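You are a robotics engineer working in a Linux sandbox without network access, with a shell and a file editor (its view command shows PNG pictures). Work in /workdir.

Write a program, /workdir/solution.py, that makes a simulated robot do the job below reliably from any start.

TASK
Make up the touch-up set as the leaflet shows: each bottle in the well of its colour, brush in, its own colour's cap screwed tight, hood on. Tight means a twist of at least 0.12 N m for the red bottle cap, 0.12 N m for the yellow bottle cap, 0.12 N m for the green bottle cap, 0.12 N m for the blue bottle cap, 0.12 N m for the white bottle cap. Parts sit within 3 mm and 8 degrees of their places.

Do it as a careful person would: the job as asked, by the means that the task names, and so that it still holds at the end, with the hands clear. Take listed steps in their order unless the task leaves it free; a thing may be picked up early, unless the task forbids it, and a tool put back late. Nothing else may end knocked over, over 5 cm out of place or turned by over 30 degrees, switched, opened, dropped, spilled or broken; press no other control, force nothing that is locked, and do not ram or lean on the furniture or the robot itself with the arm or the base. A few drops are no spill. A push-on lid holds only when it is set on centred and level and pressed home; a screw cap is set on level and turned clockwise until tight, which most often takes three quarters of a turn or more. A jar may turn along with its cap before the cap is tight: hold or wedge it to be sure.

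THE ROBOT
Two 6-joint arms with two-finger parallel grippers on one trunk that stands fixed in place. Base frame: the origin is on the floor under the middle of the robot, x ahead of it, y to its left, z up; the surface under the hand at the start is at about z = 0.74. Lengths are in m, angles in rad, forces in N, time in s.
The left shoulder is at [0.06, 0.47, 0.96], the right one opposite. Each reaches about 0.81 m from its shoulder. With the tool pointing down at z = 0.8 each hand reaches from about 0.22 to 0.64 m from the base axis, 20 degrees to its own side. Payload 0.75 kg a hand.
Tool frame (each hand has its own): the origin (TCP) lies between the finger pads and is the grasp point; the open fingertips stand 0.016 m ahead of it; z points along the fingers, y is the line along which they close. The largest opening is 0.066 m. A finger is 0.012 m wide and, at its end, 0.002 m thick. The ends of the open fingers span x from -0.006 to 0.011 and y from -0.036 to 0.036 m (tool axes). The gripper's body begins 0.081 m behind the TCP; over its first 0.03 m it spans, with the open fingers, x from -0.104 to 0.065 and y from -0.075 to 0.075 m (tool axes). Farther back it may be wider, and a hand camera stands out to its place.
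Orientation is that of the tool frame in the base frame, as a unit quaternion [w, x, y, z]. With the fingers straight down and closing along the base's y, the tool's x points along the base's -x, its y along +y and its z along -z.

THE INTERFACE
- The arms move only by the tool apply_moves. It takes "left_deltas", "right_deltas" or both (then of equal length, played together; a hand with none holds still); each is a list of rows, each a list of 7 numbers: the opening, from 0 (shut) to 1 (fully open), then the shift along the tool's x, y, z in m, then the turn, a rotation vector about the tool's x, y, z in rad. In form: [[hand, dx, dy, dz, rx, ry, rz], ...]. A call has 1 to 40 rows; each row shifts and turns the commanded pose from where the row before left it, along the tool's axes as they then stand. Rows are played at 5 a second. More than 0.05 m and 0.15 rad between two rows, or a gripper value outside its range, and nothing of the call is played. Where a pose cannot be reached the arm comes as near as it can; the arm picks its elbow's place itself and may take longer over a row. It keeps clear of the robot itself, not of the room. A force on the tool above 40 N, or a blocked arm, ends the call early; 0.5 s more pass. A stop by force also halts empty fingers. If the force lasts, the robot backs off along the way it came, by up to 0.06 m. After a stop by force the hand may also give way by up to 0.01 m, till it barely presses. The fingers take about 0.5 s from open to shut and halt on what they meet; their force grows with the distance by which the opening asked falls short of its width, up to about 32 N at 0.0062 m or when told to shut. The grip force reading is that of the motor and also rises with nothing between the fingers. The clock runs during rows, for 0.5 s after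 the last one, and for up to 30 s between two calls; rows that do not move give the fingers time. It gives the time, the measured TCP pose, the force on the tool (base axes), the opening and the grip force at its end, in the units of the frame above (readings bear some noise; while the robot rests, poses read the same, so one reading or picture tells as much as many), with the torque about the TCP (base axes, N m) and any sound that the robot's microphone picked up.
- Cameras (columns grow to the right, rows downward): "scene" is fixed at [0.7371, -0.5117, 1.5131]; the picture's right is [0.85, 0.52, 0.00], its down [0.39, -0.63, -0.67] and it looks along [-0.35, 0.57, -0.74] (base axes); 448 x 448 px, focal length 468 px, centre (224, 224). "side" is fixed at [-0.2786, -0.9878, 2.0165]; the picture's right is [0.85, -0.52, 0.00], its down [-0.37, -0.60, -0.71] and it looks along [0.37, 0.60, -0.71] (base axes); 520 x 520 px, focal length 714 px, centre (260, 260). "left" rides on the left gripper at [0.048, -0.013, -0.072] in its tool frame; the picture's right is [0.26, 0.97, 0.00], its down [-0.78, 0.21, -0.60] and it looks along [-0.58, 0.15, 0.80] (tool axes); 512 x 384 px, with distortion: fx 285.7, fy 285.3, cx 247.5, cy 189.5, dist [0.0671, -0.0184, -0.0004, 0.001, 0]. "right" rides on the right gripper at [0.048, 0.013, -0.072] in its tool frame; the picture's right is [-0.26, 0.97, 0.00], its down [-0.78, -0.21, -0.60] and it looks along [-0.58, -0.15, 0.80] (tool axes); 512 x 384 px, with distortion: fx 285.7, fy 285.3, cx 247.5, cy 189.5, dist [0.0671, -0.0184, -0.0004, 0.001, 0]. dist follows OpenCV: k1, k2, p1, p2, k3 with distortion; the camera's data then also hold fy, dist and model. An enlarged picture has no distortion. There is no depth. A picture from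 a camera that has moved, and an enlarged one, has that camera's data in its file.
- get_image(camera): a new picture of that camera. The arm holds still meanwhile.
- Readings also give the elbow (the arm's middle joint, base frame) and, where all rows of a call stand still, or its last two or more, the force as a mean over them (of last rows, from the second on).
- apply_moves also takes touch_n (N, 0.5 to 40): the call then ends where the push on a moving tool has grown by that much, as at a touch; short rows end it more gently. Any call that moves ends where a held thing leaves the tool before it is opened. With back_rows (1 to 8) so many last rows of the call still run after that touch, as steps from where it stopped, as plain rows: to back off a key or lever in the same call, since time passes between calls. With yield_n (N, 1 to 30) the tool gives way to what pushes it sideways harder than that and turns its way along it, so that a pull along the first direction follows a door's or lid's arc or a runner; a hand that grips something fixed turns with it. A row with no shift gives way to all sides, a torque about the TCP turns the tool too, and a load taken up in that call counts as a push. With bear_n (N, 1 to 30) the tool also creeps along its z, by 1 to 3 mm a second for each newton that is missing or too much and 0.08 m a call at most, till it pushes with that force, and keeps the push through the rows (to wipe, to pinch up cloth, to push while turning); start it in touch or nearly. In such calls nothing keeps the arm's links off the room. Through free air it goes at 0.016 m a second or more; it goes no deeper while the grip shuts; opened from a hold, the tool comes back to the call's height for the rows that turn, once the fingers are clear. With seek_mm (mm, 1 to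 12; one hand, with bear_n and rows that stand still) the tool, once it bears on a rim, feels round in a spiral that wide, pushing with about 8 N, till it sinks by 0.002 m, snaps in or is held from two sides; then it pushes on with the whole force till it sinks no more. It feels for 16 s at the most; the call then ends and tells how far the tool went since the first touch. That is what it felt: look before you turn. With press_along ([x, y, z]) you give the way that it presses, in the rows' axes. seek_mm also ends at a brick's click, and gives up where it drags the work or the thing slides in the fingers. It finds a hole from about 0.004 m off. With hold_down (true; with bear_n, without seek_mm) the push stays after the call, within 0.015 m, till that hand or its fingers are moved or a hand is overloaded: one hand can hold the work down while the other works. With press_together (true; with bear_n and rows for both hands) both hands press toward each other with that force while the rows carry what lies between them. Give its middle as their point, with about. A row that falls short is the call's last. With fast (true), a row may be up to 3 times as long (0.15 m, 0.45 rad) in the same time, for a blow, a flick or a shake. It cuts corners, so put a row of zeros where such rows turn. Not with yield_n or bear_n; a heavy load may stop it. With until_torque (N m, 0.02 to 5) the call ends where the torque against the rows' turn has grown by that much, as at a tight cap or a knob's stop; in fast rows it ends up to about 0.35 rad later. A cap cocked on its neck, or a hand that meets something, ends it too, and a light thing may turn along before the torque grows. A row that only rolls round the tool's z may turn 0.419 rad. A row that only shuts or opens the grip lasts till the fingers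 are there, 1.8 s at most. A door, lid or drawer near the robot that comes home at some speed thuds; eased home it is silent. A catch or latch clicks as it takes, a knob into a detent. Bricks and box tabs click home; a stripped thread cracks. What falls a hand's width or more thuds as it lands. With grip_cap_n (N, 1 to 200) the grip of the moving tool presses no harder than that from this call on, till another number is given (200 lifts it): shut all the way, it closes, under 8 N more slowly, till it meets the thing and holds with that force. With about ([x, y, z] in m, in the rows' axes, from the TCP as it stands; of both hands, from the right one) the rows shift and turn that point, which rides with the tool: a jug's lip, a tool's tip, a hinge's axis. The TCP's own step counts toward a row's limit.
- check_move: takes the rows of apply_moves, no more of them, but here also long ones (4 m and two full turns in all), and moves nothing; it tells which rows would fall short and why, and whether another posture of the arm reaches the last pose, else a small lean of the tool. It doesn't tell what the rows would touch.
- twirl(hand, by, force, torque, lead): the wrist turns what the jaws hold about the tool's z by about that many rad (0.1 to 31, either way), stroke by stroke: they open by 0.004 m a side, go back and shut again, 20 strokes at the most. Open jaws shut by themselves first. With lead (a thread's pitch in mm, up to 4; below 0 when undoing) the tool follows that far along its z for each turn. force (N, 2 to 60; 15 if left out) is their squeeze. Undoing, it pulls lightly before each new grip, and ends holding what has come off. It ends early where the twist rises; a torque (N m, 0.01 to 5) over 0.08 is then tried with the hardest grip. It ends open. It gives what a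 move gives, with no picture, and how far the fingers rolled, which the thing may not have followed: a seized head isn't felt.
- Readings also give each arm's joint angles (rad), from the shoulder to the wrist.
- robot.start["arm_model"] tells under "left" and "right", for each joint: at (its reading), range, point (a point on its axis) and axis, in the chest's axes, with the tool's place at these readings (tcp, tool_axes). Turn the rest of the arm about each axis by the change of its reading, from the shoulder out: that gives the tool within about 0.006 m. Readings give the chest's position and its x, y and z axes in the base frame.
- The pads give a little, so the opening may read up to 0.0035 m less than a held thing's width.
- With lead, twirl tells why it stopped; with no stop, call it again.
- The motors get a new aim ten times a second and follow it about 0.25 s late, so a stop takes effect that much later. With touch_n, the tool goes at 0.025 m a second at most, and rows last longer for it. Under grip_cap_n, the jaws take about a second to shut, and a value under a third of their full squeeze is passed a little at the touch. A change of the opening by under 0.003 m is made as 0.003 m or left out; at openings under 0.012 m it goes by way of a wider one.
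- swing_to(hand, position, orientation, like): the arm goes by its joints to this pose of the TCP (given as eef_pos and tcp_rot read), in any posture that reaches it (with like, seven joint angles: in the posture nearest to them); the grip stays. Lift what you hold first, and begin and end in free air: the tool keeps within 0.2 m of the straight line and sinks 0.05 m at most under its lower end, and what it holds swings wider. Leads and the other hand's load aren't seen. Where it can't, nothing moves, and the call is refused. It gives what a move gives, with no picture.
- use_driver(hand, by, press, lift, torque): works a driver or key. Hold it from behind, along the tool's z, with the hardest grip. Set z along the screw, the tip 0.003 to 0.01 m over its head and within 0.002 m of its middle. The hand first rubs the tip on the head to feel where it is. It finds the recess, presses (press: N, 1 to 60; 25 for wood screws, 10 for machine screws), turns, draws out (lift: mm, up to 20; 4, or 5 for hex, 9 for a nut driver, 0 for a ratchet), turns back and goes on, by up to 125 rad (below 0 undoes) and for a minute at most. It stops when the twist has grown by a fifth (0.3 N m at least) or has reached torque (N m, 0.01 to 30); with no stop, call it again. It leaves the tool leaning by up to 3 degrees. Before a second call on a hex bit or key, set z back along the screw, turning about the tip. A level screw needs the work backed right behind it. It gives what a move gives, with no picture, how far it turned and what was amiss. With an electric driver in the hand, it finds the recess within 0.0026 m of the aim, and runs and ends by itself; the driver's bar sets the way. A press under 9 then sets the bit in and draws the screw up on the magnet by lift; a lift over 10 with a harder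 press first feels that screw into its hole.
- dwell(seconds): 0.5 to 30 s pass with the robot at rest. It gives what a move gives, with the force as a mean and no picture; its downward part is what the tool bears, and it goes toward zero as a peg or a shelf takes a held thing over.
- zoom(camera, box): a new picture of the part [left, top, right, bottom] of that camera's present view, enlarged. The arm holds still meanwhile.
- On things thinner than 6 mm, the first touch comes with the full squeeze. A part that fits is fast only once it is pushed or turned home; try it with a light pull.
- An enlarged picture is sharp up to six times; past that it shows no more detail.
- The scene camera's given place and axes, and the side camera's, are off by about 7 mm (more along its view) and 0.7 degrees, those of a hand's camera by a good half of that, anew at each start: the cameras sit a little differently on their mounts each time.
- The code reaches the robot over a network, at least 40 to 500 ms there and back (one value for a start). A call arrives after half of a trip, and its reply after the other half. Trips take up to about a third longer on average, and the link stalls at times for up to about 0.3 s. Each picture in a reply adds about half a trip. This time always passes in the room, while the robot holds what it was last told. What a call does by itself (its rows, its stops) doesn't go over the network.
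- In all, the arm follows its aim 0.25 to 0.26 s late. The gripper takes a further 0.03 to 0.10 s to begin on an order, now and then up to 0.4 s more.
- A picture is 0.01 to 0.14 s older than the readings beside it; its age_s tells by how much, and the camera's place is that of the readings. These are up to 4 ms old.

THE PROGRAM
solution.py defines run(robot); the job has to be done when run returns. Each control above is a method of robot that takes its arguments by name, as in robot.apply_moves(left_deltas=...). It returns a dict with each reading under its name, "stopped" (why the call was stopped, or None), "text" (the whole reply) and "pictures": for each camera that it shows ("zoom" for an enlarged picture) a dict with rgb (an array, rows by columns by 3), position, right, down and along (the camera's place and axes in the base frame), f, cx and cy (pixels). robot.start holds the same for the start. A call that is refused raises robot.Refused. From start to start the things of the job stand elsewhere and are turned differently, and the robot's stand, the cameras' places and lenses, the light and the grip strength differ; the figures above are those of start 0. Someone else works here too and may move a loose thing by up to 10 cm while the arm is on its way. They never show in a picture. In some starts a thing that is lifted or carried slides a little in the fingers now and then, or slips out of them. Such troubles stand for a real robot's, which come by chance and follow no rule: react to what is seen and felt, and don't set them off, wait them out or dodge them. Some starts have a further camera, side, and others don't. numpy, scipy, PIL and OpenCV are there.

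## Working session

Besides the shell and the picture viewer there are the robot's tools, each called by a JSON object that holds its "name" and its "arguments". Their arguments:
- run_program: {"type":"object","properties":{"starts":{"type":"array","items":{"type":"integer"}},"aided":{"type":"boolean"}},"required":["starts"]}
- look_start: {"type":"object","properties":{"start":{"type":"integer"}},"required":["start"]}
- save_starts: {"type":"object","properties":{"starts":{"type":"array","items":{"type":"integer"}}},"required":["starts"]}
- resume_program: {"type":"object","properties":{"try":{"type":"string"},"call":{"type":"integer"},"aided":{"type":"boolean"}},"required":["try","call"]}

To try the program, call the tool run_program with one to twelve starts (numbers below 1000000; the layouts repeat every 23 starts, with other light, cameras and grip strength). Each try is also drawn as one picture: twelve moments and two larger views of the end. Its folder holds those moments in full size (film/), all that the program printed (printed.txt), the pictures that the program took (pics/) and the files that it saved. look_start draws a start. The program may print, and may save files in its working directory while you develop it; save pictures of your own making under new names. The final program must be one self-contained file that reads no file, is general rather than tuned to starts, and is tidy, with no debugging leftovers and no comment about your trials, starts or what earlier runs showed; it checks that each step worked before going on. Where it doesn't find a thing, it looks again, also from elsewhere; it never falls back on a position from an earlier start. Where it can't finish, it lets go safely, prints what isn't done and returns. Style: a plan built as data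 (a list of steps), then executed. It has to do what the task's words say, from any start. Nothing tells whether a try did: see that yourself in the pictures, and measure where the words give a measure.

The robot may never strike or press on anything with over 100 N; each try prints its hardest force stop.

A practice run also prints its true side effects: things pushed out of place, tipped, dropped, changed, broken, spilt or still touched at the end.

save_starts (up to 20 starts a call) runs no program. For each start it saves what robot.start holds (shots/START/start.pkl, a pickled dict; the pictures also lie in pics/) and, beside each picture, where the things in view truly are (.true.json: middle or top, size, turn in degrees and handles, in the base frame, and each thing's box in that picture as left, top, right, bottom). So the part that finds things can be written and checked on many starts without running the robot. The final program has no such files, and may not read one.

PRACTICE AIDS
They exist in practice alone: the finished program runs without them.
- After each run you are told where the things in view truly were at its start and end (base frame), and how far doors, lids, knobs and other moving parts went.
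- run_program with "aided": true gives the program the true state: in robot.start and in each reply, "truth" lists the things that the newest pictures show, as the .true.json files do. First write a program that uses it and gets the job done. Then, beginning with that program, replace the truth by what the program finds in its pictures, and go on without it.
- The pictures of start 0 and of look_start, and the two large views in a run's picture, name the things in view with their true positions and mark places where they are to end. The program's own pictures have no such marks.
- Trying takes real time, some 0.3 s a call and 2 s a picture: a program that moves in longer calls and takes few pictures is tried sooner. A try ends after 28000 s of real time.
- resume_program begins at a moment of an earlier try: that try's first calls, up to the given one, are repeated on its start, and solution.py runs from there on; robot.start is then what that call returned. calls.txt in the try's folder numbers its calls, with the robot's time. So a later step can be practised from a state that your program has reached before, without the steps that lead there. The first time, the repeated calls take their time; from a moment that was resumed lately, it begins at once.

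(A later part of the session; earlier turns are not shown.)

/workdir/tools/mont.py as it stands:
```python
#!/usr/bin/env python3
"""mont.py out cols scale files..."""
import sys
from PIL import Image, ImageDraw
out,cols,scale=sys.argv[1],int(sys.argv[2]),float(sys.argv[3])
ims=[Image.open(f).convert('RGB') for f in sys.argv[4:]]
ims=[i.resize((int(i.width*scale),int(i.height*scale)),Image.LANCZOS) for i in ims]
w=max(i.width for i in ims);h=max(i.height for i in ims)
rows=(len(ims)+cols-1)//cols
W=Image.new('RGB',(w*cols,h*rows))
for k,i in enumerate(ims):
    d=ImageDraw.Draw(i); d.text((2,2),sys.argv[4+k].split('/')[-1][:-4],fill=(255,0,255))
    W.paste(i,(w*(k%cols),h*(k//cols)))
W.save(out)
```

{"name": "run_program", "arguments": {"starts": [299,300,301,302,303,304,305,306,307,314,321,322], "aided": true}}

```text
start 299: the program ran to its end; ended at 1542 s after 743 calls; force stops 0; side effects: none; picture: runs/042_start299/film.png
truly, at the start (base frame, m): red touch-up bottle middle [0.308, 0.19, 0.78], turned 20.0 degrees; brush insert middle [0.365, -0.026, 0.76], turned 1.0 degrees; yellow touch-up bottle middle [0.501, 0.388, 0.78], turned -88.0 degrees; brush insert middle [0.38, 0.222, 0.76], turned 52.0 degrees; green touch-up bottle middle [0.529, 0.274, 0.78], turned 52.0 degrees; brush insert middle [0.305, -0.103, 0.76], turned -63.0 degrees; blue touch-up bottle middle [0.41, 0.274, 0.78], turned -131.0 degrees; brush insert middle [0.352, -0.06, 0.76], turned -4.0 degrees; white touch-up bottle middle [0.405, 0.167, 0.78], turned 46.0 degrees; brush insert middle [0.514, -0.288, 0.76], turned -89.0 degrees; clear hood middle [0.57, 0.03, 0.801], turned -90.0 degrees; red bottle cap middle [0.492, -0.2, 0.765], turned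 -3.0 degrees; yellow bottle cap middle [0.33, 0.065, 0.765], turned -80.0 degrees; green bottle cap middle [0.385, -0.354, 0.753], turned -12.0 degrees; blue bottle cap middle [0.557, -0.258, 0.765], turned 135.0 degrees; white bottle cap middle [0.343, -0.275, 0.765], turned 76.0 degrees
truly, at the end (base frame, m): red touch-up bottle middle [0.486, 0.13, 0.792], turned -90.0 degrees; brush insert middle [0.485, 0.129, 0.806], turned 36.0 degrees; yellow touch-up bottle middle [0.486, 0.08, 0.792], turned -90.0 degrees; brush insert middle [0.485, -0.071, 0.806], turned 69.0 degrees; green touch-up bottle middle [0.486, 0.03, 0.792], turned -90.0 degrees; brush insert middle [0.486, 0.08, 0.806], turned 94.0 degrees; blue touch-up bottle middle [0.485, -0.02, 0.792], turned -90.0 degrees; brush insert middle [0.484, -0.02, 0.806], turned 73.0 degrees; white touch-up bottle middle [0.485, -0.07, 0.792], turned -90.0 degrees; brush insert middle [0.486, 0.029, 0.806], turned 118.0 degrees; clear hood middle [0.485, 0.029, 0.813], turned -90.0 degrees; red bottle cap middle [0.486, 0.13, 0.824], turned -22.0 degrees; yellow bottle cap middle [0.486, 0.08, 0.824], turned -174.0 degrees; green bottle cap middle [0.486, 0.03, 0.824], turned 49.0 degrees; blue bottle cap middle [0.485, -0.02, 0.824], turned 81.0 degrees; white bottle cap middle [0.485, -0.07, 0.824], turned -28.0 degrees
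hood on: the hood is not where it was
All done.

start 300: the program ran to its end; ended at 1327 s after 655 calls; force stops 0; side effects: none; picture: runs/042_start300/film.png
truly, at the start (base frame, m): red touch-up bottle middle [0.309, 0.334, 0.78], turned 153.0 degrees; brush insert middle [0.412, 0.357, 0.76], turned 59.0 degrees; yellow touch-up bottle middle [0.396, 0.234, 0.78], turned 54.0 degrees; brush insert middle [0.289, 0.072, 0.755], turned -103.0 degrees; green touch-up bottle middle [0.584, 0.346, 0.78], turned 100.0 degrees; brush insert middle [0.442, -0.092, 0.76], turned 125.0 degrees; blue touch-up bottle middle [0.512, 0.39, 0.78], turned 36.0 degrees; brush insert middle [0.523, -0.089, 0.76], turned 122.0 degrees; white touch-up bottle middle [0.286, 0.233, 0.78], turned 8.0 degrees; brush insert middle [0.343, 0.197, 0.76], turned 151.0 degrees; clear hood middle [0.57, 0.08, 0.801], turned -90.0 degrees; red bottle cap middle [0.541, -0.267, 0.765], turned -20.0 degrees; yellow bottle cap middle [0.533, -0.187, 0.765], turned 146.0 degrees; green bottle cap middle [0.542, -0.129, 0.765], turned -13.0 degrees; blue bottle cap middle [0.305, -0.083, 0.765], turned -3.0 degrees; white bottle cap middle [0.32, 0.006, 0.765], turned 89.0 degrees
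truly, at the end (base frame, m): red touch-up bottle middle [0.484, 0.181, 0.792], turned -89.0 degrees; brush insert middle [0.484, 0.032, 0.806], turned -25.0 degrees; yellow touch-up bottle middle [0.485, 0.13, 0.792], turned -90.0 degrees; brush insert middle [0.484, -0.018, 0.806], turned 116.0 degrees; green touch-up bottle middle [0.485, 0.081, 0.792], turned -90.0 degrees; blue touch-up bottle middle [0.484, 0.031, 0.792], turned -90.0 degrees; brush insert middle [0.485, 0.18, 0.806], turned 18.0 degrees; white touch-up bottle middle [0.484, -0.019, 0.792], turned -91.0 degrees; brush insert middle [0.484, 0.081, 0.806], turned 81.0 degrees; clear hood middle [0.485, 0.082, 0.813], turned -90.0 degrees; red bottle cap middle [0.484, 0.181, 0.824], turned -34.0 degrees; yellow bottle cap middle [0.485, 0.13, 0.824], turned 128.0 degrees; green bottle cap middle [0.485, 0.081, 0.824], turned -141.0 degrees; blue bottle cap middle [0.484, 0.031, 0.824], turned -59.0 degrees; white bottle cap middle [0.484, -0.019, 0.824], turned 4.0 degrees
All done.

start 301: the program ran to its end; ended at 1304 s after 674 calls; force stops 0; side effects: none; picture: runs/042_start301/film.png
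truly, at the start (base frame, m): red touch-up bottle middle [0.434, 0.253, 0.78], turned 26.0 degrees; brush insert middle [0.552, 0.481, 0.748], turned 168.0 degrees; yellow touch-up bottle middle [0.561, 0.335, 0.78], turned -118.0 degrees; brush insert middle [0.451, -0.127, 0.76], turned 164.0 degrees; green touch-up bottle middle [0.381, 0.086, 0.78], turned -115.0 degrees; brush insert middle [0.42, -0.141, 0.76], turned -2.0 degrees; blue touch-up bottle middle [0.591, 0.234, 0.78], turned 167.0 degrees; brush insert middle [0.359, 0.306, 0.76], turned 34.0 degrees; white touch-up bottle middle [0.642, 0.291, 0.78], turned -50.0 degrees; brush insert middle [0.367, 0.039, 0.76], turned -161.0 degrees; clear hood middle [0.619, 0.019, 0.801], turned 91.0 degrees; red bottle cap middle [0.51, -0.35, 0.753], turned -1.0 degrees; yellow bottle cap middle [0.356, -0.205, 0.765], turned -95.0 degrees; green bottle cap middle [0.365, -0.25, 0.765], turned 125.0 degrees; blue bottle cap middle [0.58, -0.288, 0.765], turned -22.0 degrees; white bottle cap middle [0.446, -0.25, 0.765], turned -41.0 degrees
truly, at the end (base frame, m): red touch-up bottle middle [0.535, 0.129, 0.792], turned -90.0 degrees; brush insert middle [0.534, 0.03, 0.806], turned -150.0 degrees; yellow touch-up bottle middle [0.535, 0.079, 0.792], turned -90.0 degrees; brush insert middle [0.535, 0.13, 0.806], turned 98.0 degrees; green touch-up bottle middle [0.534, 0.029, 0.792], turned -89.0 degrees; brush insert middle [0.534, -0.022, 0.806], turned 95.0 degrees; blue touch-up bottle middle [0.534, -0.021, 0.792], turned -90.0 degrees; brush insert middle [0.533, -0.071, 0.806], turned 74.0 degrees; white touch-up bottle middle [0.534, -0.07, 0.792], turned -90.0 degrees; brush insert middle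 [0.534, 0.078, 0.806], turned 96.0 degrees; clear hood middle [0.535, 0.028, 0.813], turned 90.0 degrees; red bottle cap middle [0.535, 0.129, 0.824], turned 81.0 degrees; yellow bottle cap middle [0.535, 0.079, 0.824], turned -65.0 degrees; green bottle cap middle [0.534, 0.029, 0.824], turned -46.0 degrees; blue bottle cap middle [0.534, -0.021, 0.824], turned -149.0 degrees; white bottle cap middle [0.534, -0.07, 0.824], turned -69.0 degrees
All done.

start 302: the program ran to its end; ended at 1314 s after 628 calls; force stops 0; side effects: none; picture: runs/042_start302/film.png
truly, at the start (base frame, m): red touch-up bottle middle [0.336, 0.391, 0.78], turned 9.0 degrees; brush insert middle [0.58, 0.388, 0.76], turned 38.0 degrees; yellow touch-up bottle middle [0.511, 0.391, 0.78], turned -14.0 degrees; brush insert middle [0.324, 0.047, 0.76], turned 86.0 degrees; green touch-up bottle middle [0.417, 0.455, 0.78], turned 168.0 degrees; brush insert middle [0.523, -0.157, 0.76], turned 40.0 degrees; blue touch-up bottle middle [0.33, 0.319, 0.78], turned 131.0 degrees; brush insert middle [0.33, -0.197, 0.76], turned -155.0 degrees; white touch-up bottle middle [0.494, 0.477, 0.78], turned -16.0 degrees; brush insert middle [0.53, 0.34, 0.76], turned -100.0 degrees; clear hood middle [0.57, 0.13, 0.801], turned -90.0 degrees; red bottle cap middle [0.418, -0.011, 0.765], turned 168.0 degrees; yellow bottle cap middle [0.554, -0.213, 0.765], turned 101.0 degrees; green bottle cap middle [0.287, -0.055, 0.765], turned 37.0 degrees; blue bottle cap middle [0.389, -0.218, 0.765], turned 110.0 degrees; white bottle cap middle [0.32, -0.145, 0.765], turned 152.0 degrees
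truly, at the end (base frame, m): red touch-up bottle middle [0.485, 0.231, 0.792], turned -88.0 degrees; brush insert middle [0.487, 0.181, 0.806], turned 97.0 degrees; yellow touch-up bottle middle [0.486, 0.181, 0.792], turned -88.0 degrees; brush insert middle [0.485, 0.231, 0.806], turned 74.0 degrees; green touch-up bottle middle [0.486, 0.131, 0.792], turned -88.0 degrees; brush insert middle [0.487, 0.13, 0.806], turned 58.0 degrees; blue touch-up bottle middle [0.486, 0.081, 0.792], turned -88.0 degrees; brush insert middle [0.486, 0.031, 0.806], turned 59.0 degrees; white touch-up bottle middle [0.486, 0.031, 0.792], turned -91.0 degrees; brush insert middle [0.485, 0.081, 0.806], turned 142.0 degrees; clear hood middle [0.486, 0.132, 0.813], turned -90.0 degrees; red bottle cap middle [0.485, 0.231, 0.824], turned 137.0 degrees; yellow bottle cap middle [0.486, 0.181, 0.824], turned 171.0 degrees; green bottle cap middle [0.486, 0.131, 0.824], turned -9.0 degrees; blue bottle cap middle [0.486, 0.081, 0.824], turned -95.0 degrees; white bottle cap middle [0.486, 0.031, 0.824], turned -110.0 degrees
All done.

start 303: the program ran to its end; ended at 1411 s after 653 calls; force stops 0; side effects: none; picture: runs/042_start303/film.png
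truly, at the start (base frame, m): red touch-up bottle middle [0.353, 0.16, 0.78], turned 28.0 degrees; brush insert middle [0.328, -0.021, 0.76], turned -54.0 degrees; yellow touch-up bottle middle [0.541, 0.229, 0.78], turned -32.0 degrees; brush insert middle [0.345, 0.21, 0.76], turned 87.0 degrees; green touch-up bottle middle [0.462, 0.219, 0.78], turned -47.0 degrees; brush insert middle [0.432, 0.138, 0.762], turned -119.0 degrees; blue touch-up bottle middle [0.342, 0.376, 0.78], turned -22.0 degrees; brush insert middle [0.314, -0.214, 0.76], turned 59.0 degrees; white touch-up bottle middle [0.286, 0.134, 0.78], turned -123.0 degrees; brush insert middle [0.415, 0.192, 0.76], turned 40.0 degrees; clear hood middle [0.562, 0.063, 0.801], turned -94.0 degrees; red bottle cap middle [0.572, -0.258, 0.765], turned 140.0 degrees; yellow bottle cap middle [0.291, -0.131, 0.765], turned 35.0 degrees; green bottle cap middle [0.306, -0.264, 0.765], turned -67.0 degrees; blue bottle cap middle [0.526, -0.262, 0.765], turned -102.0 degrees; white bottle cap middle [0.419, -0.271, 0.765], turned 28.0 degrees
truly, at the end (base frame, m): red touch-up bottle middle [0.486, 0.13, 0.792], turned -89.0 degrees; brush insert middle [0.485, 0.079, 0.806], turned 78.0 degrees; yellow touch-up bottle middle [0.485, 0.08, 0.792], turned -90.0 degrees; brush insert middle [0.485, -0.021, 0.806], turned 56.0 degrees; green touch-up bottle middle [0.485, 0.03, 0.792], turned -89.0 degrees; brush insert middle [0.486, 0.13, 0.806], turned 114.0 degrees; blue touch-up bottle middle [0.485, -0.02, 0.792], turned -91.0 degrees; white touch-up bottle middle [0.485, -0.07, 0.792], turned -89.0 degrees; brush insert middle [0.483, -0.07, 0.806], turned 64.0 degrees; clear hood middle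 [0.486, 0.031, 0.813], turned -90.0 degrees; red bottle cap middle [0.486, 0.13, 0.824], turned 129.0 degrees; yellow bottle cap middle [0.485, 0.08, 0.824], turned -5.0 degrees; green bottle cap middle [0.485, 0.03, 0.824], turned 74.0 degrees; blue bottle cap middle [0.485, -0.02, 0.824], turned -176.0 degrees; white bottle cap middle [0.485, -0.07, 0.824], turned -28.0 degrees
All done.

start 304: the program ran to its end; ended at 1553 s after 743 calls; force stops 0; side effects: none; picture: runs/042_start304/film.png
truly, at the start (base frame, m): red touch-up bottle middle [0.547, 0.44, 0.78], turned 33.0 degrees; brush insert middle [0.457, 0.095, 0.76], turned 119.0 degrees; yellow touch-up bottle middle [0.563, 0.313, 0.78], turned -3.0 degrees; brush insert middle [0.379, 0.031, 0.76], turned 149.0 degrees; green touch-up bottle middle [0.379, 0.485, 0.78], turned 119.0 degrees; brush insert middle [0.613, 0.383, 0.76], turned 43.0 degrees; blue touch-up bottle middle [0.351, 0.129, 0.78], turned -68.0 degrees; brush insert middle [0.371, 0.181, 0.76], turned 130.0 degrees; white touch-up bottle middle [0.391, 0.299, 0.78], turned 58.0 degrees; brush insert middle [0.614, -0.108, 0.76], turned 89.0 degrees; clear hood middle [0.62, 0.13, 0.801], turned -90.0 degrees; red bottle cap middle [0.457, -0.263, 0.753], turned -180.0 degrees; yellow bottle cap middle [0.36, -0.026, 0.765], turned 38.0 degrees; green bottle cap middle [0.453, -0.039, 0.765], turned 154.0 degrees; blue bottle cap middle [0.536, -0.258, 0.753], turned 0.0 degrees; white bottle cap middle [0.406, -0.155, 0.765], turned 30.0 degrees
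truly, at the end (base frame, m): red touch-up bottle middle [0.534, 0.231, 0.792], turned -90.0 degrees; brush insert middle [0.532, 0.23, 0.806], turned 42.0 degrees; yellow touch-up bottle middle [0.534, 0.181, 0.792], turned -90.0 degrees; brush insert middle [0.535, 0.181, 0.806], turned 64.0 degrees; green touch-up bottle middle [0.534, 0.131, 0.792], turned -90.0 degrees; brush insert middle [0.535, 0.132, 0.806], turned -23.0 degrees; blue touch-up bottle middle [0.534, 0.08, 0.792], turned -90.0 degrees; brush insert middle [0.534, 0.081, 0.806], turned 41.0 degrees; white touch-up bottle middle [0.534, 0.031, 0.792], turned -90.0 degrees; brush insert middle [0.534, 0.031, 0.806], turned -173.0 degrees; clear hood middle [0.535, 0.13, 0.813], turned -90.0 degrees; red bottle cap middle [0.534, 0.231, 0.824], turned 71.0 degrees; yellow bottle cap middle [0.534, 0.181, 0.824], turned -18.0 degrees; green bottle cap middle [0.534, 0.131, 0.824], turned 172.0 degrees; blue bottle cap middle [0.534, 0.08, 0.824], turned 50.0 degrees; white bottle cap middle [0.534, 0.031, 0.824], turned -127.0 degrees
All done.

start 305: the program ran to its end; ended at 1556 s after 809 calls; force stops 0; side effects: none; picture: runs/042_start305/film.png
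truly, at the start (base frame, m): red touch-up bottle middle [0.482, 0.292, 0.78], turned 69.0 degrees; brush insert middle [0.486, -0.116, 0.76], turned -98.0 degrees; yellow touch-up bottle middle [0.688, 0.23, 0.78], turned 163.0 degrees; brush insert middle [0.367, 0.268, 0.767], turned -128.0 degrees; green touch-up bottle middle [0.642, 0.308, 0.78], turned -4.0 degrees; brush insert middle [0.5, 0.153, 0.76], turned 73.0 degrees; blue touch-up bottle middle [0.421, 0.369, 0.78], turned -21.0 degrees; brush insert middle [0.521, -0.301, 0.76], turned 32.0 degrees; white touch-up bottle middle [0.577, 0.371, 0.78], turned -84.0 degrees; brush insert middle [0.602, -0.213, 0.76], turned -35.0 degrees; clear hood middle [0.67, 0.03, 0.801], turned -90.0 degrees; red bottle cap middle [0.478, -0.184, 0.765], turned 8.0 degrees; yellow bottle cap middle [0.427, -0.117, 0.765], turned 47.0 degrees; green bottle cap middle [0.617, -0.146, 0.765], turned 144.0 degrees; blue bottle cap middle [0.431, 0.042, 0.765], turned -24.0 degrees; white bottle cap middle [0.566, -0.326, 0.765], turned -45.0 degrees
truly, at the end (base frame, m): red touch-up bottle middle [0.584, 0.131, 0.792], turned -90.0 degrees; brush insert middle [0.585, -0.02, 0.806], turned 163.0 degrees; yellow touch-up bottle middle [0.584, 0.081, 0.792], turned -90.0 degrees; brush insert middle [0.585, 0.13, 0.806], turned -144.0 degrees; green touch-up bottle middle [0.584, 0.03, 0.792], turned -89.0 degrees; brush insert middle [0.584, -0.07, 0.806], turned 140.0 degrees; blue touch-up bottle middle [0.585, -0.019, 0.792], turned -90.0 degrees; brush insert middle [0.584, 0.08, 0.806], turned -18.0 degrees; white touch-up bottle middle [0.585, -0.069, 0.792], turned -89.0 degrees; brush insert middle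 [0.584, 0.029, 0.806], turned 114.0 degrees; clear hood middle [0.585, 0.03, 0.813], turned -90.0 degrees; red bottle cap middle [0.584, 0.131, 0.824], turned -107.0 degrees; yellow bottle cap middle [0.584, 0.081, 0.824], turned 49.0 degrees; green bottle cap middle [0.584, 0.03, 0.824], turned 79.0 degrees; blue bottle cap middle [0.585, -0.019, 0.824], turned -93.0 degrees; white bottle cap middle [0.585, -0.069, 0.824], turned 48.0 degrees
All done.

start 306: the program ran to its end; ended at 1578 s after 648 calls; force stops 0; side effects: none; picture: runs/042_start306/film.png
truly, at the start (base frame, m): red touch-up bottle middle [0.418, 0.23, 0.78], turned 0.0 degrees; brush insert middle [0.517, 0.362, 0.76], turned 112.0 degrees; yellow touch-up bottle middle [0.291, 0.137, 0.78], turned -105.0 degrees; brush insert middle [0.434, 0.059, 0.76], turned 7.0 degrees; green touch-up bottle middle [0.57, 0.325, 0.78], turned 128.0 degrees; brush insert middle [0.537, 0.271, 0.76], turned -147.0 degrees; blue touch-up bottle middle [0.454, 0.279, 0.78], turned 158.0 degrees; brush insert middle [0.278, -0.095, 0.752], turned 54.0 degrees; white touch-up bottle middle [0.329, 0.3, 0.78], turned -147.0 degrees; brush insert middle [0.424, 0.162, 0.76], turned 157.0 degrees; clear hood middle [0.57, 0.03, 0.801], turned -90.0 degrees; red bottle cap middle [0.348, -0.296, 0.765], turned 10.0 degrees; yellow bottle cap middle [0.435, -0.22, 0.765], turned -155.0 degrees; green bottle cap middle [0.321, 0.039, 0.765], turned 16.0 degrees; blue bottle cap middle [0.52, -0.242, 0.765], turned -51.0 degrees; white bottle cap middle [0.327, -0.226, 0.765], turned 94.0 degrees
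truly, at the end (base frame, m): red touch-up bottle middle [0.484, 0.13, 0.792], turned -90.0 degrees; brush insert middle [0.484, 0.078, 0.806], turned 81.0 degrees; yellow touch-up bottle middle [0.484, 0.079, 0.792], turned -90.0 degrees; brush insert middle [0.485, 0.129, 0.806], turned 85.0 degrees; green touch-up bottle middle [0.484, 0.029, 0.792], turned -90.0 degrees; brush insert middle [0.484, 0.03, 0.806], turned -1.0 degrees; blue touch-up bottle middle [0.484, -0.021, 0.792], turned -90.0 degrees; brush insert middle [0.484, -0.072, 0.806], turned -123.0 degrees; white touch-up bottle middle [0.484, -0.071, 0.792], turned -91.0 degrees; brush insert middle [0.483, -0.021, 0.806], turned 46.0 degrees; clear hood middle [0.485, 0.028, 0.813], turned -90.0 degrees; red bottle cap middle [0.484, 0.13, 0.824], turned -4.0 degrees; yellow bottle cap middle [0.484, 0.079, 0.824], turned 53.0 degrees; green bottle cap middle [0.484, 0.029, 0.824], turned -42.0 degrees; blue bottle cap middle [0.484, -0.021, 0.824], turned -115.0 degrees; white bottle cap middle [0.484, -0.071, 0.824], turned -2.0 degrees
All done.

start 307: the program ran to its end; ended at 1296 s after 639 calls; force stops 0; side effects: none; picture: runs/042_start307/film.png
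truly, at the start (base frame, m): red touch-up bottle middle [0.297, 0.302, 0.78], turned 160.0 degrees; brush insert middle [0.341, 0.096, 0.76], turned 25.0 degrees; yellow touch-up bottle middle [0.54, 0.305, 0.78], turned 170.0 degrees; brush insert middle [0.359, 0.25, 0.76], turned -177.0 degrees; green touch-up bottle middle [0.578, 0.198, 0.78], turned 163.0 degrees; brush insert middle [0.357, -0.236, 0.76], turned 27.0 degrees; blue touch-up bottle middle [0.333, 0.015, 0.78], turned 72.0 degrees; brush insert middle [0.342, -0.167, 0.76], turned 130.0 degrees; white touch-up bottle middle [0.496, 0.453, 0.755], turned -101.0 degrees; brush insert middle [0.394, -0.227, 0.76], turned -66.0 degrees; clear hood middle [0.57, 0.03, 0.801], turned -90.0 degrees; red bottle cap middle [0.579, -0.138, 0.765], turned 49.0 degrees; yellow bottle cap middle [0.448, -0.315, 0.765], turned 157.0 degrees; green bottle cap middle [0.57, -0.273, 0.765], turned 32.0 degrees; blue bottle cap middle [0.33, -0.063, 0.765], turned 160.0 degrees; white bottle cap middle [0.511, -0.307, 0.765], turned 59.0 degrees
truly, at the end (base frame, m): red touch-up bottle middle [0.485, 0.13, 0.792], turned -91.0 degrees; brush insert middle [0.486, 0.13, 0.806], turned 63.0 degrees; yellow touch-up bottle middle [0.484, 0.08, 0.792], turned -89.0 degrees; brush insert middle [0.484, 0.031, 0.806], turned 79.0 degrees; green touch-up bottle middle [0.485, 0.03, 0.792], turned -90.0 degrees; brush insert middle [0.483, -0.07, 0.806], turned 123.0 degrees; blue touch-up bottle middle [0.484, -0.02, 0.792], turned -90.0 degrees; brush insert middle [0.486, -0.019, 0.806], turned -163.0 degrees; white touch-up bottle middle [0.484, -0.07, 0.792], turned -90.0 degrees; brush insert middle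 [0.485, 0.079, 0.806], turned 44.0 degrees; clear hood middle [0.485, 0.029, 0.813], turned -90.0 degrees; red bottle cap middle [0.485, 0.13, 0.824], turned -4.0 degrees; yellow bottle cap middle [0.484, 0.08, 0.824], turned -18.0 degrees; green bottle cap middle [0.485, 0.03, 0.824], turned -63.0 degrees; blue bottle cap middle [0.484, -0.02, 0.824], turned 101.0 degrees; white bottle cap middle [0.484, -0.07, 0.824], turned 12.0 degrees
All done.

start 314: the program ran to its end; ended at 3134 s after 1500 calls; force stops 0; side effects: none; picture: runs/042_start314/film.png
truly, at the start (base frame, m): red touch-up bottle middle [0.38, 0.388, 0.78], turned -65.0 degrees; brush insert middle [0.35, 0.284, 0.76], turned 88.0 degrees; yellow touch-up bottle middle [0.403, 0.336, 0.78], turned -83.0 degrees; brush insert middle [0.637, 0.288, 0.76], turned 161.0 degrees; green touch-up bottle middle [0.603, 0.346, 0.78], turned -96.0 degrees; brush insert middle [0.467, -0.034, 0.76], turned -152.0 degrees; blue touch-up bottle middle [0.611, 0.465, 0.78], turned 135.0 degrees; brush insert middle [0.525, -0.044, 0.76], turned 40.0 degrees; white touch-up bottle middle [0.47, 0.263, 0.78], turned -1.0 degrees; brush insert middle [0.356, -0.193, 0.76], turned -81.0 degrees; clear hood middle [0.545, -0.204, 0.801], turned 179.0 degrees; red bottle cap middle [0.538, -0.12, 0.765], turned -179.0 degrees; yellow bottle cap middle [0.59, -0.136, 0.765], turned 150.0 degrees; green bottle cap middle [0.45, -0.103, 0.765], turned 141.0 degrees; blue bottle cap middle [0.575, -0.077, 0.765], turned 145.0 degrees; white bottle cap middle [0.351, -0.152, 0.765], turned -112.0 degrees
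truly, at the end (base frame, m): red touch-up bottle middle [0.535, 0.231, 0.792], turned -91.0 degrees; brush insert middle [0.533, 0.03, 0.806], turned 35.0 degrees; yellow touch-up bottle middle [0.535, 0.18, 0.792], turned -92.0 degrees; brush insert middle [0.536, 0.181, 0.806], turned 70.0 degrees; green touch-up bottle middle [0.534, 0.131, 0.792], turned -90.0 degrees; brush insert middle [0.535, 0.13, 0.806], turned 32.0 degrees; blue touch-up bottle middle [0.534, 0.081, 0.792], turned -88.0 degrees; brush insert middle [0.535, 0.23, 0.806], turned 16.0 degrees; white touch-up bottle middle [0.534, 0.031, 0.792], turned -90.0 degrees; brush insert middle [0.534, 0.08, 0.806], turned 158.0 degrees; clear hood middle [0.545, -0.204, 0.801], turned 179.0 degrees; red bottle cap middle [0.535, 0.231, 0.824], turned -154.0 degrees; yellow bottle cap middle [0.535, 0.18, 0.824], turned -124.0 degrees; green bottle cap middle [0.534, 0.131, 0.824], turned 37.0 degrees; blue bottle cap middle [0.534, 0.081, 0.824], turned 153.0 degrees; white bottle cap middle [0.534, 0.031, 0.824], turned -61.0 degrees
red cap screwed tight: the red cap is not in its place
red bottle into its well: the red bottle is not where it was
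red bottle into its well: the red bottle is not where it was
red bottle into its well: found no red bottle
red bottle into its well: the red bottle is not in its place
red bottle into its well: found no red bottle
Not done: red bottle into its well; a brush into the red bottle; red cap screwed tight; hood on

start 321: the program ran to its end; ended at 3514 s after 1621 calls; force stops 0; side effects: none; picture: runs/042_start321/film.png
truly, at the start (base frame, m): red touch-up bottle middle [0.476, 0.426, 0.78], turned -67.0 degrees; brush insert middle [0.538, 0.401, 0.76], turned 76.0 degrees; yellow touch-up bottle middle [0.434, 0.36, 0.78], turned 18.0 degrees; brush insert middle [0.416, -0.096, 0.76], turned -105.0 degrees; green touch-up bottle middle [0.644, 0.374, 0.78], turned -112.0 degrees; brush insert middle [0.444, 0.125, 0.76], turned 123.0 degrees; blue touch-up bottle middle [0.433, 0.219, 0.78], turned 110.0 degrees; brush insert middle [0.388, -0.157, 0.755], turned -75.0 degrees; white touch-up bottle middle [0.655, 0.269, 0.78], turned -55.0 degrees; brush insert middle [0.48, -0.263, 0.76], turned 166.0 degrees; clear hood middle [0.67, 0.08, 0.801], turned -90.0 degrees; red bottle cap middle [0.398, 0.003, 0.765], turned -36.0 degrees; yellow bottle cap middle [0.6, -0.131, 0.765], turned -20.0 degrees; green bottle cap middle [0.396, -0.054, 0.765], turned -153.0 degrees; blue bottle cap middle [0.427, -0.151, 0.765], turned 87.0 degrees; white bottle cap middle [0.621, -0.274, 0.765], turned -145.0 degrees
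truly, at the end (base frame, m): red touch-up bottle middle [0.585, 0.18, 0.792], turned -88.0 degrees; brush insert middle [0.585, 0.129, 0.806], turned -1.0 degrees; yellow touch-up bottle middle [0.585, 0.13, 0.792], turned -90.0 degrees; brush insert middle [0.583, -0.02, 0.806], turned 135.0 degrees; green touch-up bottle middle [0.585, 0.08, 0.792], turned -89.0 degrees; brush insert middle [0.586, 0.18, 0.806], turned 80.0 degrees; blue touch-up bottle middle [0.585, 0.03, 0.792], turned -90.0 degrees; brush insert middle [0.584, 0.031, 0.806], turned 119.0 degrees; white touch-up bottle middle [0.585, -0.02, 0.792], turned -90.0 degrees; brush insert middle [0.585, 0.08, 0.806], turned 135.0 degrees; clear hood middle [0.67, 0.081, 0.801], turned -90.0 degrees; red bottle cap middle [0.585, 0.18, 0.824], turned -59.0 degrees; yellow bottle cap middle [0.585, 0.13, 0.824], turned -53.0 degrees; green bottle cap middle [0.585, 0.08, 0.824], turned -120.0 degrees; blue bottle cap middle [0.585, 0.03, 0.829], turned 40.0 degrees; white bottle cap middle [0.585, -0.02, 0.824], turned -110.0 degrees
blue cap screwed tight: the blue cap is not in its place
blue bottle into its well: found no blue bottle
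blue bottle into its well: found no blue bottle
blue bottle into its well: found no blue bottle
blue bottle into its well: found no blue bottle
blue bottle into its well: found no blue bottle
Not done: blue bottle into its well; a brush into the blue bottle; blue cap screwed tight; hood on

start 322: the program ran to its end; ended at 1446 s after 659 calls; force stops 0; side effects: none; picture: runs/042_start322/film.png
truly, at the start (base frame, m): red touch-up bottle middle [0.308, 0.19, 0.78], turned 20.0 degrees; brush insert middle [0.365, -0.026, 0.76], turned 1.0 degrees; yellow touch-up bottle middle [0.501, 0.388, 0.78], turned -88.0 degrees; brush insert middle [0.38, 0.222, 0.76], turned 52.0 degrees; green touch-up bottle middle [0.529, 0.274, 0.78], turned 52.0 degrees; brush insert middle [0.305, -0.103, 0.76], turned -63.0 degrees; blue touch-up bottle middle [0.41, 0.274, 0.78], turned -131.0 degrees; brush insert middle [0.352, -0.06, 0.76], turned -4.0 degrees; white touch-up bottle middle [0.405, 0.167, 0.78], turned 46.0 degrees; brush insert middle [0.514, -0.288, 0.76], turned -89.0 degrees; clear hood middle [0.57, 0.03, 0.801], turned -90.0 degrees; red bottle cap middle [0.492, -0.2, 0.765], turned -3.0 degrees; yellow bottle cap middle [0.33, 0.065, 0.765], turned -80.0 degrees; green bottle cap middle [0.385, -0.354, 0.753], turned -12.0 degrees; blue bottle cap middle [0.557, -0.258, 0.765], turned 135.0 degrees; white bottle cap middle [0.343, -0.275, 0.765], turned 76.0 degrees
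truly, at the end (base frame, m): red touch-up bottle middle [0.484, 0.13, 0.792], turned -89.0 degrees; brush insert middle [0.485, 0.128, 0.806], turned 27.0 degrees; yellow touch-up bottle middle [0.484, 0.08, 0.792], turned -90.0 degrees; brush insert middle [0.484, -0.071, 0.806], turned 125.0 degrees; green touch-up bottle middle [0.484, 0.029, 0.792], turned -90.0 degrees; brush insert middle [0.484, 0.079, 0.806], turned 78.0 degrees; blue touch-up bottle middle [0.483, -0.02, 0.792], turned -90.0 degrees; brush insert middle [0.483, -0.019, 0.806], turned -178.0 degrees; white touch-up bottle middle [0.484, -0.07, 0.792], turned -89.0 degrees; brush insert middle [0.484, 0.031, 0.806], turned 115.0 degrees; clear hood middle [0.484, 0.03, 0.813], turned -90.0 degrees; red bottle cap middle [0.484, 0.13, 0.824], turned -29.0 degrees; yellow bottle cap middle [0.484, 0.08, 0.824], turned -176.0 degrees; green bottle cap middle [0.484, 0.029, 0.824], turned 115.0 degrees; blue bottle cap middle [0.483, -0.02, 0.824], turned 81.0 degrees; white bottle cap middle [0.484, -0.07, 0.824], turned 68.0 degrees
All done.
```

```bash
cd /workdir; for s in 314 321; do echo == $s; n=$(grep -n TROUBLE runs/042_start$s/log.txt | head -1 | cut -d: -f1); sed -n "$((n-12)),$((n+8))p" runs/042_start$s/log.txt | cut -c1-190; done
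```

```text
== 314
[663 1397s cpu238] strokes left 28 tilt 0
[666 1406s cpu238] stroke 202 of 202.5 from 0 None w 24.3 T [ 0.1  -0.12  0.02] F [ 6.7 -1.5  0.3] h 5.5
[670 1421s cpu238] stroke 202 of 202.5 from 0 None w 24.6 T [0.06 0.2  0.03] F [ 9.6 -3.6  3.1] h 4.2
[674 1437s cpu238] stroke 203 of 202.5 from 0 None w 24.3 T [-0.09 -0.37  0.01] F [-0.5  1.   0.4] h 2.8
[678 1452s cpu239] stroke 198 of 202.5 from 0 stopped in row 28 (left hand): the torqu w 24.6 T [ 0.01 -0.05 -0.08] F [-1.9  1.   0.7] h 1.5
[684 1465s cpu239] stroke 20 of 82.5 from 6 stopped in row 11 (left hand): the torqu w 24.0 T [ 0.04  0.05 -0.04] F [ 0.4 -0.1  2.4] h 0.2
[690 1474s cpu239] stroke -10 of 60.0 from 3 stopped in row 4 (left hand): the torque w 24.6 T [ 0.08 -0.01 -0.1 ] F [-1.  -0.6  2.3] h 0.1
[695 1480s cpu239] stroke 7 of 37.5 from 0 stopped in row 4 (left hand): the torque w 24.0 T [-0.01 -0.02 -0.06] F [ 0.1 -0.5 -0.6] h 0.1
[699 1483s cpu239] pic 144 locate red cap 0.08 76 0.08 [-1.1  3.8  0.1 -0.1 -0.   0.1] | true-est [ 66.8  -8.1 -60.2] yaw 8 tilt 88
[699 1483s cpu239] pic 145 locate red cap 0.17 84 0.17 [-0.9 -8.8 -0.2  0.  -0.  -0. ] | true-est [ 66.6   4.4 -54.8] yaw 8 tilt 88
[705 1497s cpu239] pic 146 locate red cap 0.07 137 0.10 [ 7.9 -0.3  0.3 -0.   0.1  0.1] | true-est [ 58.8  -4.  -62.4] yaw 7 tilt 90
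[705 1497s cpu240] pic 147 locate red cap 0.10 155 0.12 [-5.9 -6.9 -0.1  0.1 -0.1 -0.1] | true-est [ 72.6   2.6 -57. ] yaw 7 tilt 90
[705 1497s cpu240] TROUBLE red cap screwed tight: the red cap is not in its place
[711 1509s cpu240] pic 148 locate red bottle 0.27 46 0.16 [-0.3  1.8 -0.1 -0.  -0.   1.8] | true-est [ 63.7  26.2 -25. ] yaw -82 tilt 90
[713 1513s cpu240] pic 149 tray 0.87 101 0.82
[715 1515s cpu240] pic 150 tray 0.87 80 0.81
[717 1518s cpu241] pic 151 tray 0.85 55 0.62
[719 1522s cpu241] pic 152 tray 0.81 62 0.77
[721 1524s cpu241] pic 153 tray 0.86 47 0.83
[723 1527s cpu242] pic 154 tray 0.79 72 0.75
[725 1529s cpu242] pic 155 tray 0.90 23 0.86
== 321
[434 940s cpu206] pic 114 tray 0.77 52 0.69
[435 940s cpu206] pic 115 locate blue bottle 1.00 16 1.00 [ 0.3 -0.4  0.2  0.1  0.2  0.5] | true-est [-0.6  4.9 -0.2] yaw -90 tilt 0
[436 944s cpu206] steer z 27 miss [ 1.1 -0.8  1.6] F [2.3 3.6 2.3]
[437 945s cpu206] steer z 14 miss [-0.2 -1.1 -3.2] F [-0.3 -2.7  2. ]
[438 946s cpu206] steer z 4 miss [1.3 0.3 5.9] F [2.1 2.2 5.9]
[438 946s cpu206] cap [0.9 0.6 4.4]
[439 952s cpu207] cap [2.5 1.1 4.8]
[440 957s cpu207] cap [1.9 1.2 4.5]
[444 966s cpu207] pic 116 locate blue cap 0.49 85 0.42 [ 2.1  2.7  0.3 -0.   0.  -0.2] | true-est [-0.5  4.8  0.6] yaw 39 tilt 15
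[444 966s cpu207] pic 117 locate blue cap 0.55 71 0.57 [ 4.3  5.3  0.3 -0.1  0.1 -0.2] | true-est [-2.7  2.2  5.6] yaw 39 tilt 15
[452 990s cpu208] pic 118 locate blue cap 0.52 204 0.49 [ 1.9  2.  -0.1 -0.  -0.   0. ] | true-est [-0.3  5.5  1. ] yaw 39 tilt 15
[452 990s cpu208] pic 119 locate blue cap 0.22 191 0.15 [ 2.6  0.6 -0.  -0.   0.  -0. ] | true-est [-0.9  6.9  6. ] yaw 39 tilt 15
[452 990s cpu208] TROUBLE blue cap screwed tight: the blue cap is not in its place
[460 1012s cpu208] pic 120 locate blue bottle 0.46 121 0.39 [ 0.   0.3  0.3 -0.1 -0.   0.3] | true-est [ 0.3  6.  -0.4] yaw -90 tilt 0
[463 1020s cpu208] pic 121 tray 0.86 97 0.82
[465 1022s cpu208] pic 122 tray 0.79 83 0.71
[467 1026s cpu209] pic 123 tray 0.76 78 0.72
[469 1033s cpu209] pic 124 tray 0.92 42 0.93
[471 1036s cpu209] pic 125 tray 0.87 50 0.84
[473 1039s cpu210] pic 126 tray 0.81 80 0.78
[475 1042s cpu210] pic 127 tray 0.91 38 0.90
```

```bash
cd /workdir; python3 tools/mont.py /tmp/m.png 4 0.75 runs/042_start314/tr/01{43,44,46,48}.jpg runs/042_start321/tr/01{15,16,18,20}.jpg; grep -v "tray 0\." runs/042_start314/log.txt | awk -F'[[ ]' '$2>=705' | grep -E "TROUBLE|red|step|orient|take|down|steer" | cut -c1-170 | head -90; cat /tmp/hist.py
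```

```text
[705 1497s cpu239] pic 146 locate red cap 0.07 137 0.10 [ 7.9 -0.3  0.3 -0.   0.1  0.1] | true-est [ 58.8  -4.  -62.4] yaw 7 tilt 90
[705 1497s cpu240] pic 147 locate red cap 0.10 155 0.12 [-5.9 -6.9 -0.1  0.1 -0.1 -0.1] | true-est [ 72.6   2.6 -57. ] yaw 7 tilt 90
[705 1497s cpu240] TROUBLE red cap screwed tight: the red cap is not in its place
[711 1509s cpu240] pic 148 locate red bottle 0.27 46 0.16 [-0.3  1.8 -0.1 -0.  -0.   1.8] | true-est [ 63.7  26.2 -25. ] yaw -82 tilt 90
[759 1582s cpu251] find red bottle 0.76 of 0.70 0.76 0.55 0.52 0.49 0.50
[759 1582s cpu251] find red cap 0.80 of 0.80
[759 1582s cpu263] orient red bottle [-0.1  nan  6.6 -0.8] after 0
[763 1605s cpu263] orient red cap [nan 0.8] after 3
[763 1605s cpu263]     red bottle None [605. 246. 767.] axis [ 0.12 -0.99 -0.  ] true-est [-3.6  7.3  0. ] yaw -82 tilt 90
[763 1605s cpu263]     red cap None [609. 215. 766.] axis [ 0.13 -0.99 -0.  ] true-est [-3.8  6.4  1.3] yaw 7 tilt 90
[763 1605s cpu263] step red bottle into its well
[763 1605s cpu263] plan red bottle 13.2 left w30 tilt15>15 to [ 0.358 -0.046  0.767] checks 5
[763 1605s cpu263] plan red cap 13.4 left w26 tilt15>15 to [ 0.36  -0.05   0.765] checks 15
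[763 1605s cpu264] plan red cap 14.8 left w26 tilt15>8 to [0.544 0.454 0.765] checks 8
[763 1605s cpu264] plan red bottle 13.2 left w30 tilt15>15 to [ 0.358 -0.046  0.767] checks 5
[763 1605s cpu264] plan red bottle 36.9 left w30 tilt15>15 to [ 0.362 -0.045  0.767] | right w30 tilt45>45 to [0.363 0.006 0.781] | left w30 tilt0>0 to [0.537 0.224 0.792
[765 1608s cpu264] pic 170 locate red bottle 0.90 95 0.73 [-0.5  0.2 -0.4  0.  -0.2 -0. ] | true-est [-3.   7.2  0.4] yaw -82 tilt 90
[768 1612s cpu264] take red bottle width 29.4 of 30.0 open 38
[771 1617s cpu264] pic 171 load red bottle 0.74 97 1 [-0.1 -0.4 -0.   0.6 -0.5 -0.5] | true-est [0.1 5.2 2.3] yaw -59 tilt 90
[773 1620s cpu264] down [ 0.8 -1.8  2.3 -0.6 -0.4  0.1]
[775 1623s cpu265] plan red bottle 23.6 right w30 tilt45>45 to [0.363 0.006 0.781] | left w30 tilt0>0 to [0.537 0.224 0.792] checks 8
[778 1633s cpu265] pic 172 locate red bottle 0.63 149 0.34 [-0.8  3.1 -0.3  0.   0.1  0.1] | true-est [0.8 3.4 0.3] yaw -88 tilt 90
[781 1637s cpu265] take red bottle width 29.4 of 30.0 open 46
[784 1646s cpu265] pic 173 load red bottle 0.73 136 1 [-0.6  0.5  1.1  0.1 -1.2  0.5] | true-est [-1.   3.   0.3] yaw -60 tilt 1
[786 1648s cpu265] down [-0.5 -0.   0.   0.2  0.2  0.1]
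[788 1651s cpu265] plan red bottle 10.2 left w30 tilt0>0 to [0.537 0.224 0.792] checks 4
[791 1659s cpu266] pic 174 locate red bottle 0.26 158 0.21 [ 8.3 -8.8  0.  -0.1 -0.1 -0. ] | true-est [-5.  11.3 -0.6] yaw -60 tilt 0
[793 1662s cpu266] pic 175 locate red bottle 0.29 158 0.25 [ 8.5 -8.5  0.   0.  -0.   0.2] | true-est [-5.3 11.  -0.6] yaw -60 tilt 0
[793 1662s cpu266] TROUBLE red bottle into its well: the red bottle is not where it was
[800 1677s cpu267] pic 176 locate red bottle 0.18 233 0.17 [ 0.2  1.5  0.  -0.  -0.  -0. ] | true-est [-171.4 -217.   -12.1] yaw -60 tilt 0
[848 1748s cpu282] find red bottle 0.60 of 0.57 0.47 0.38 0.37 0.33 0.41 0.35 0.25 0.19 0.16 0.49 0.60 0.51 0.36 0.27 0.22
[848 1748s cpu283] find red cap 0.45 of 0.35 0.37 0.31 0.32 0.16 0.13
[926 1901s cpu307] find red bottle 0.61 of 0.56 0.42 0.33 0.32 0.44 0.34 0.20 0.51 0.61 0.43 0.38 0.18 0.17
[926 1901s cpu308] find red cap 0.45 of 0.24 0.24 0.26 0.19 0.25 0.28 0.25 0.26 0.17 0.14
[926 1901s cpu324] find red cap 0.45 of 0.24 0.24 0.26 0.19 0.43 0.31 0.33 0.36 0.25 0.28
[926 1901s cpu340] find red cap 0.45 of 0.24 0.24 0.26 0.19 0.43 0.31 0.33 0.36 0.25 0.28
[937 1952s cpu347] orient red bottle [-0.3 -0.8 -0.4 -0.6] after 6
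[937 1952s cpu347] survey tray [536.  124.4 782. ] -0.67 missing [('cap', 'red'), ('brush', 'white')]
[937 1952s cpu347]     red bottle None [367.   5. 770.] axis [-0.01  0.03 -1.  ] true-est [-0.9  3.8  9.7] yaw -60 tilt 0
[937 1952s cpu347] step red bottle into its well
[937 1952s cpu348] plan red bottle 32.4 left w30 tilt31>60 to [0.488 0.464 0.767] | left w30 tilt45>45 to [0.537 0.224 0.792] checks 103
[939 1958s cpu349] pic 221 locate red bottle 0.44 111 0.20 [ 4.5  3.2 -0.   0.  -0.1 -1. ] | true-est [-5.4  0.6  9.7] yaw -60 tilt 0
[941 1961s cpu349] pic 222 locate red bottle 0.49 78 0.48 [14.4  6.   0.1  0.  -0.  22. ] | true-est [-15.3  -2.2   9.6] yaw -60 tilt 0
[941 1961s cpu349] TROUBLE red bottle into its well: the red bottle is not where it was
[948 1976s cpu350] pic 223 locate red bottle 0.17 235 0.13 [-0.1 -0.9  0.   0.  -0.   0. ] | true-est [-171.1 -214.5  -12.1] yaw -60 tilt 0
[996 2050s cpu366] find red bottle 0.60 of 0.57 0.47 0.40 0.37 0.33 0.29 0.31 0.24 0.16 0.60 0.44 0.40 0.51 0.24 0.23
[996 2050s cpu367] find red cap 0.45 of 0.39 0.27 0.33 0.36 0.23 0.12
[1074 2205s cpu392] find red bottle 0.55 of 0.55 0.43 0.34 0.31 0.42 0.34 0.44 0.40 0.49 0.38 0.23 0.16
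[1074 2205s cpu394] find red cap 0.45 of 0.25 0.24 0.22 0.25 0.33 0.34 0.27 0.34 0.19 0.14
[1074 2205s cpu410] find red bottle 0.55 of 0.55 0.43 0.34 0.31 0.42 0.34 0.44 0.40 0.49 0.38 0.23 0.16
[1074 2205s cpu412] find red cap 0.45 of 0.25 0.24 0.22 0.25 0.33 0.34 0.27 0.34 0.19 0.14
[1074 2205s cpu429] find red bottle 0.55 of 0.55 0.43 0.34 0.31 0.42 0.34 0.44 0.40 0.49 0.38 0.23 0.16
[1074 2205s cpu431] find red cap 0.45 of 0.25 0.24 0.22 0.25 0.33 0.34 0.27 0.34 0.19 0.14
[1074 2205s cpu437] survey tray [536.1 124.4 782. ] -0.67 missing [('bottle', 'red'), ('cap', 'red'), ('brush', 'white')]
[1074 2205s cpu437] step red bottle into its well
[1074 2205s cpu437] TROUBLE red bottle into its well: found no red bottle
[1081 2250s cpu437] pic 268 locate red bottle 0.16 234 0.12 [ 0.2  0.9  0.  -0.  -0.   0.1] | true-est [-171.5 -216.2  -12.1] yaw -60 tilt 0
[1129 2326s cpu457] find red bottle 0.63 of 0.57 0.47 0.36 0.39 0.50 0.35 0.33 0.33 0.23 0.15 0.63 0.51 0.48 0.40 0.25 0.22
[1129 2326s cpu458] find red cap 0.45 of 0.28 0.31 0.36 0.36 0.16 0.16
[1207 2486s cpu489] find red bottle 0.55 of 0.55 0.42 0.33 0.31 0.40 0.35 0.49 0.37 0.47 0.36 0.14 0.15
[1207 2486s cpu490] find red cap 0.45 of 0.23 0.23 0.19 0.16 0.30 0.28 0.27 0.37 0.14 0.13
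[1214 2522s cpu507] find red cap 0.45 of 0.23 0.23 0.19 0.16 0.30 0.28 0.27 0.37 0.31 0.22
[1214 2522s cpu523] find red cap 0.45 of 0.23 0.23 0.19 0.16 0.30 0.28 0.27 0.37 0.31 0.22
[1214 2522s cpu533] orient red bottle [ 3.1  nan  nan -1.2] after 0
[1214 2522s cpu533] survey tray [536.1 124.4 782. ] -0.66 missing [('cap', 'red'), ('brush', 'white')]
[1214 2522s cpu533]     red bottle None [367.   5. 780.] axis [-0. -0.  1.] true-est [-1.3  4.2 -0.5] yaw -60 tilt 0
[1214 2522s cpu533] step red bottle into its well
[1214 2522s cpu533] plan red bottle 10.2 left w30 tilt0>0 to [0.537 0.224 0.792] checks 4
[1216 2557s cpu533] pic 313 locate red bottle 0.28 160 0.22 [ 3.2 -5.8  0.  -0.  -0.1  0.4] | true-est [-4.4 10.1 -0.5] yaw -60 tilt 0
[1218 2559s cpu534] pic 314 locate red bottle 0.30 160 0.23 [ 3.2 -5.9 -0.1 -0.1 -0.2  0.4] | true-est [-4.4 10.1 -0.4] yaw -60 tilt 0
[1221 2564s cpu534] take red bottle width 29.4 of 30.0 open 46
[1224 2569s cpu534] pic 315 load red bottle 0.32 137 2 [ 1.2 -0.1  0.4  0.3  1.9  0.2] | true-est [-3.4  7.3 -1.6] yaw -91 tilt 0
[1226 2571s cpu535] steer z 24 miss [-0.   0.5 -2.3] F [-0.9  1.2  1.1]
[1227 2573s cpu535] steer z 11 miss [-0.1 -0.5 -0. ] F [ 1.3 -0.3  2. ]
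[1228 2574s cpu535] steer z -1 miss [ 0.1 -0.5  3.2] F [-2.4  1.2  8.9]
[1231 2578s cpu535] pic 317 locate red bottle 0.18 121 0.13 [ 0.7  0.3  0.1  0.  -0.  -0.2] | true-est [-3.   6.3 -0.2] yaw -91 tilt 0
[1237 2588s cpu535] pic 318 locate red bottle 0.23 237 0.22 [ 0.9  0.2  0.2 -0.   0.  -0.6] | true-est [-3.1  6.4 -0.3] yaw -91 tilt 0
[1237 2588s cpu535] TROUBLE red bottle into its well: the red bottle is not in its place
[1243 2601s cpu536] pic 319 locate red bottle 0.26 234 0.25 [ 1.   0.3  0.2 -0.   0.  -0. ] | true-est [-3.2  6.3 -0.3] yaw -91 tilt 0
[1291 2677s cpu551] find red bottle 0.51 of 0.51 0.44 0.39 0.42 0.41 0.46 0.39 0.38 0.19 0.23
[1291 2677s cpu552] find red cap 0.45 of 0.29 0.28 0.36 0.35 0.17 0.13
[1368 2825s cpu581] find red bottle 0.50 of 0.50 0.37 0.46 0.36 0.50 0.49 0.42 0.38 0.21 0.21
[1368 2825s cpu582] find red cap 0.45 of 0.23 0.24 0.27 0.16 0.30 0.34 0.24 0.22 0.18 0.11
[1368 2825s cpu599] find red bottle 0.50 of 0.50 0.37 0.46 0.36 0.50 0.49 0.42 0.38 0.21 0.21
[1368 2825s cpu601] find red cap 0.45 of 0.23 0.24 0.27 0.16 0.30 0.34 0.24 0.22 0.18 0.11
[1368 2825s cpu617] find red bottle 0.50 of 0.50 0.37 0.46 0.36 0.50 0.49 0.42 0.38 0.21 0.21
[1368 2825s cpu618] find red cap 0.45 of 0.23 0.24 0.27 0.16 0.30 0.34 0.24 0.22 0.18 0.11
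[1368 2825s cpu624] survey tray [536.5 124.5 782. ] -0.76 missing [('bottle', 'red'), ('cap', 'red'), ('brush', 'white')]
[1368 2825s cpu624] step red bottle into its well
[1368 2825s cpu624] TROUBLE red bottle into its well: found no red bottle
import sys,pickle
d,pat,a,b=sys.argv[1],sys.argv[2].split(','),int(sys.argv[3]),int(sys.argv[4])
T=[]
with open(d+'/truth.pkl','rb') as f:
    while True:
        try: T.append(pickle.load(f))
        except EOFError: break
for n,t,tr in T:
    if a<=n<=b:
        print(n,round(t),' | '.join('%s %s y%d t%d'%(x['name'].replace('touch-up ','').replace('bottle cap','cap'),x['centre'],x['yaw'],x['tilt']) for x in tr if any(p in x['name'] for p in pat)))
```

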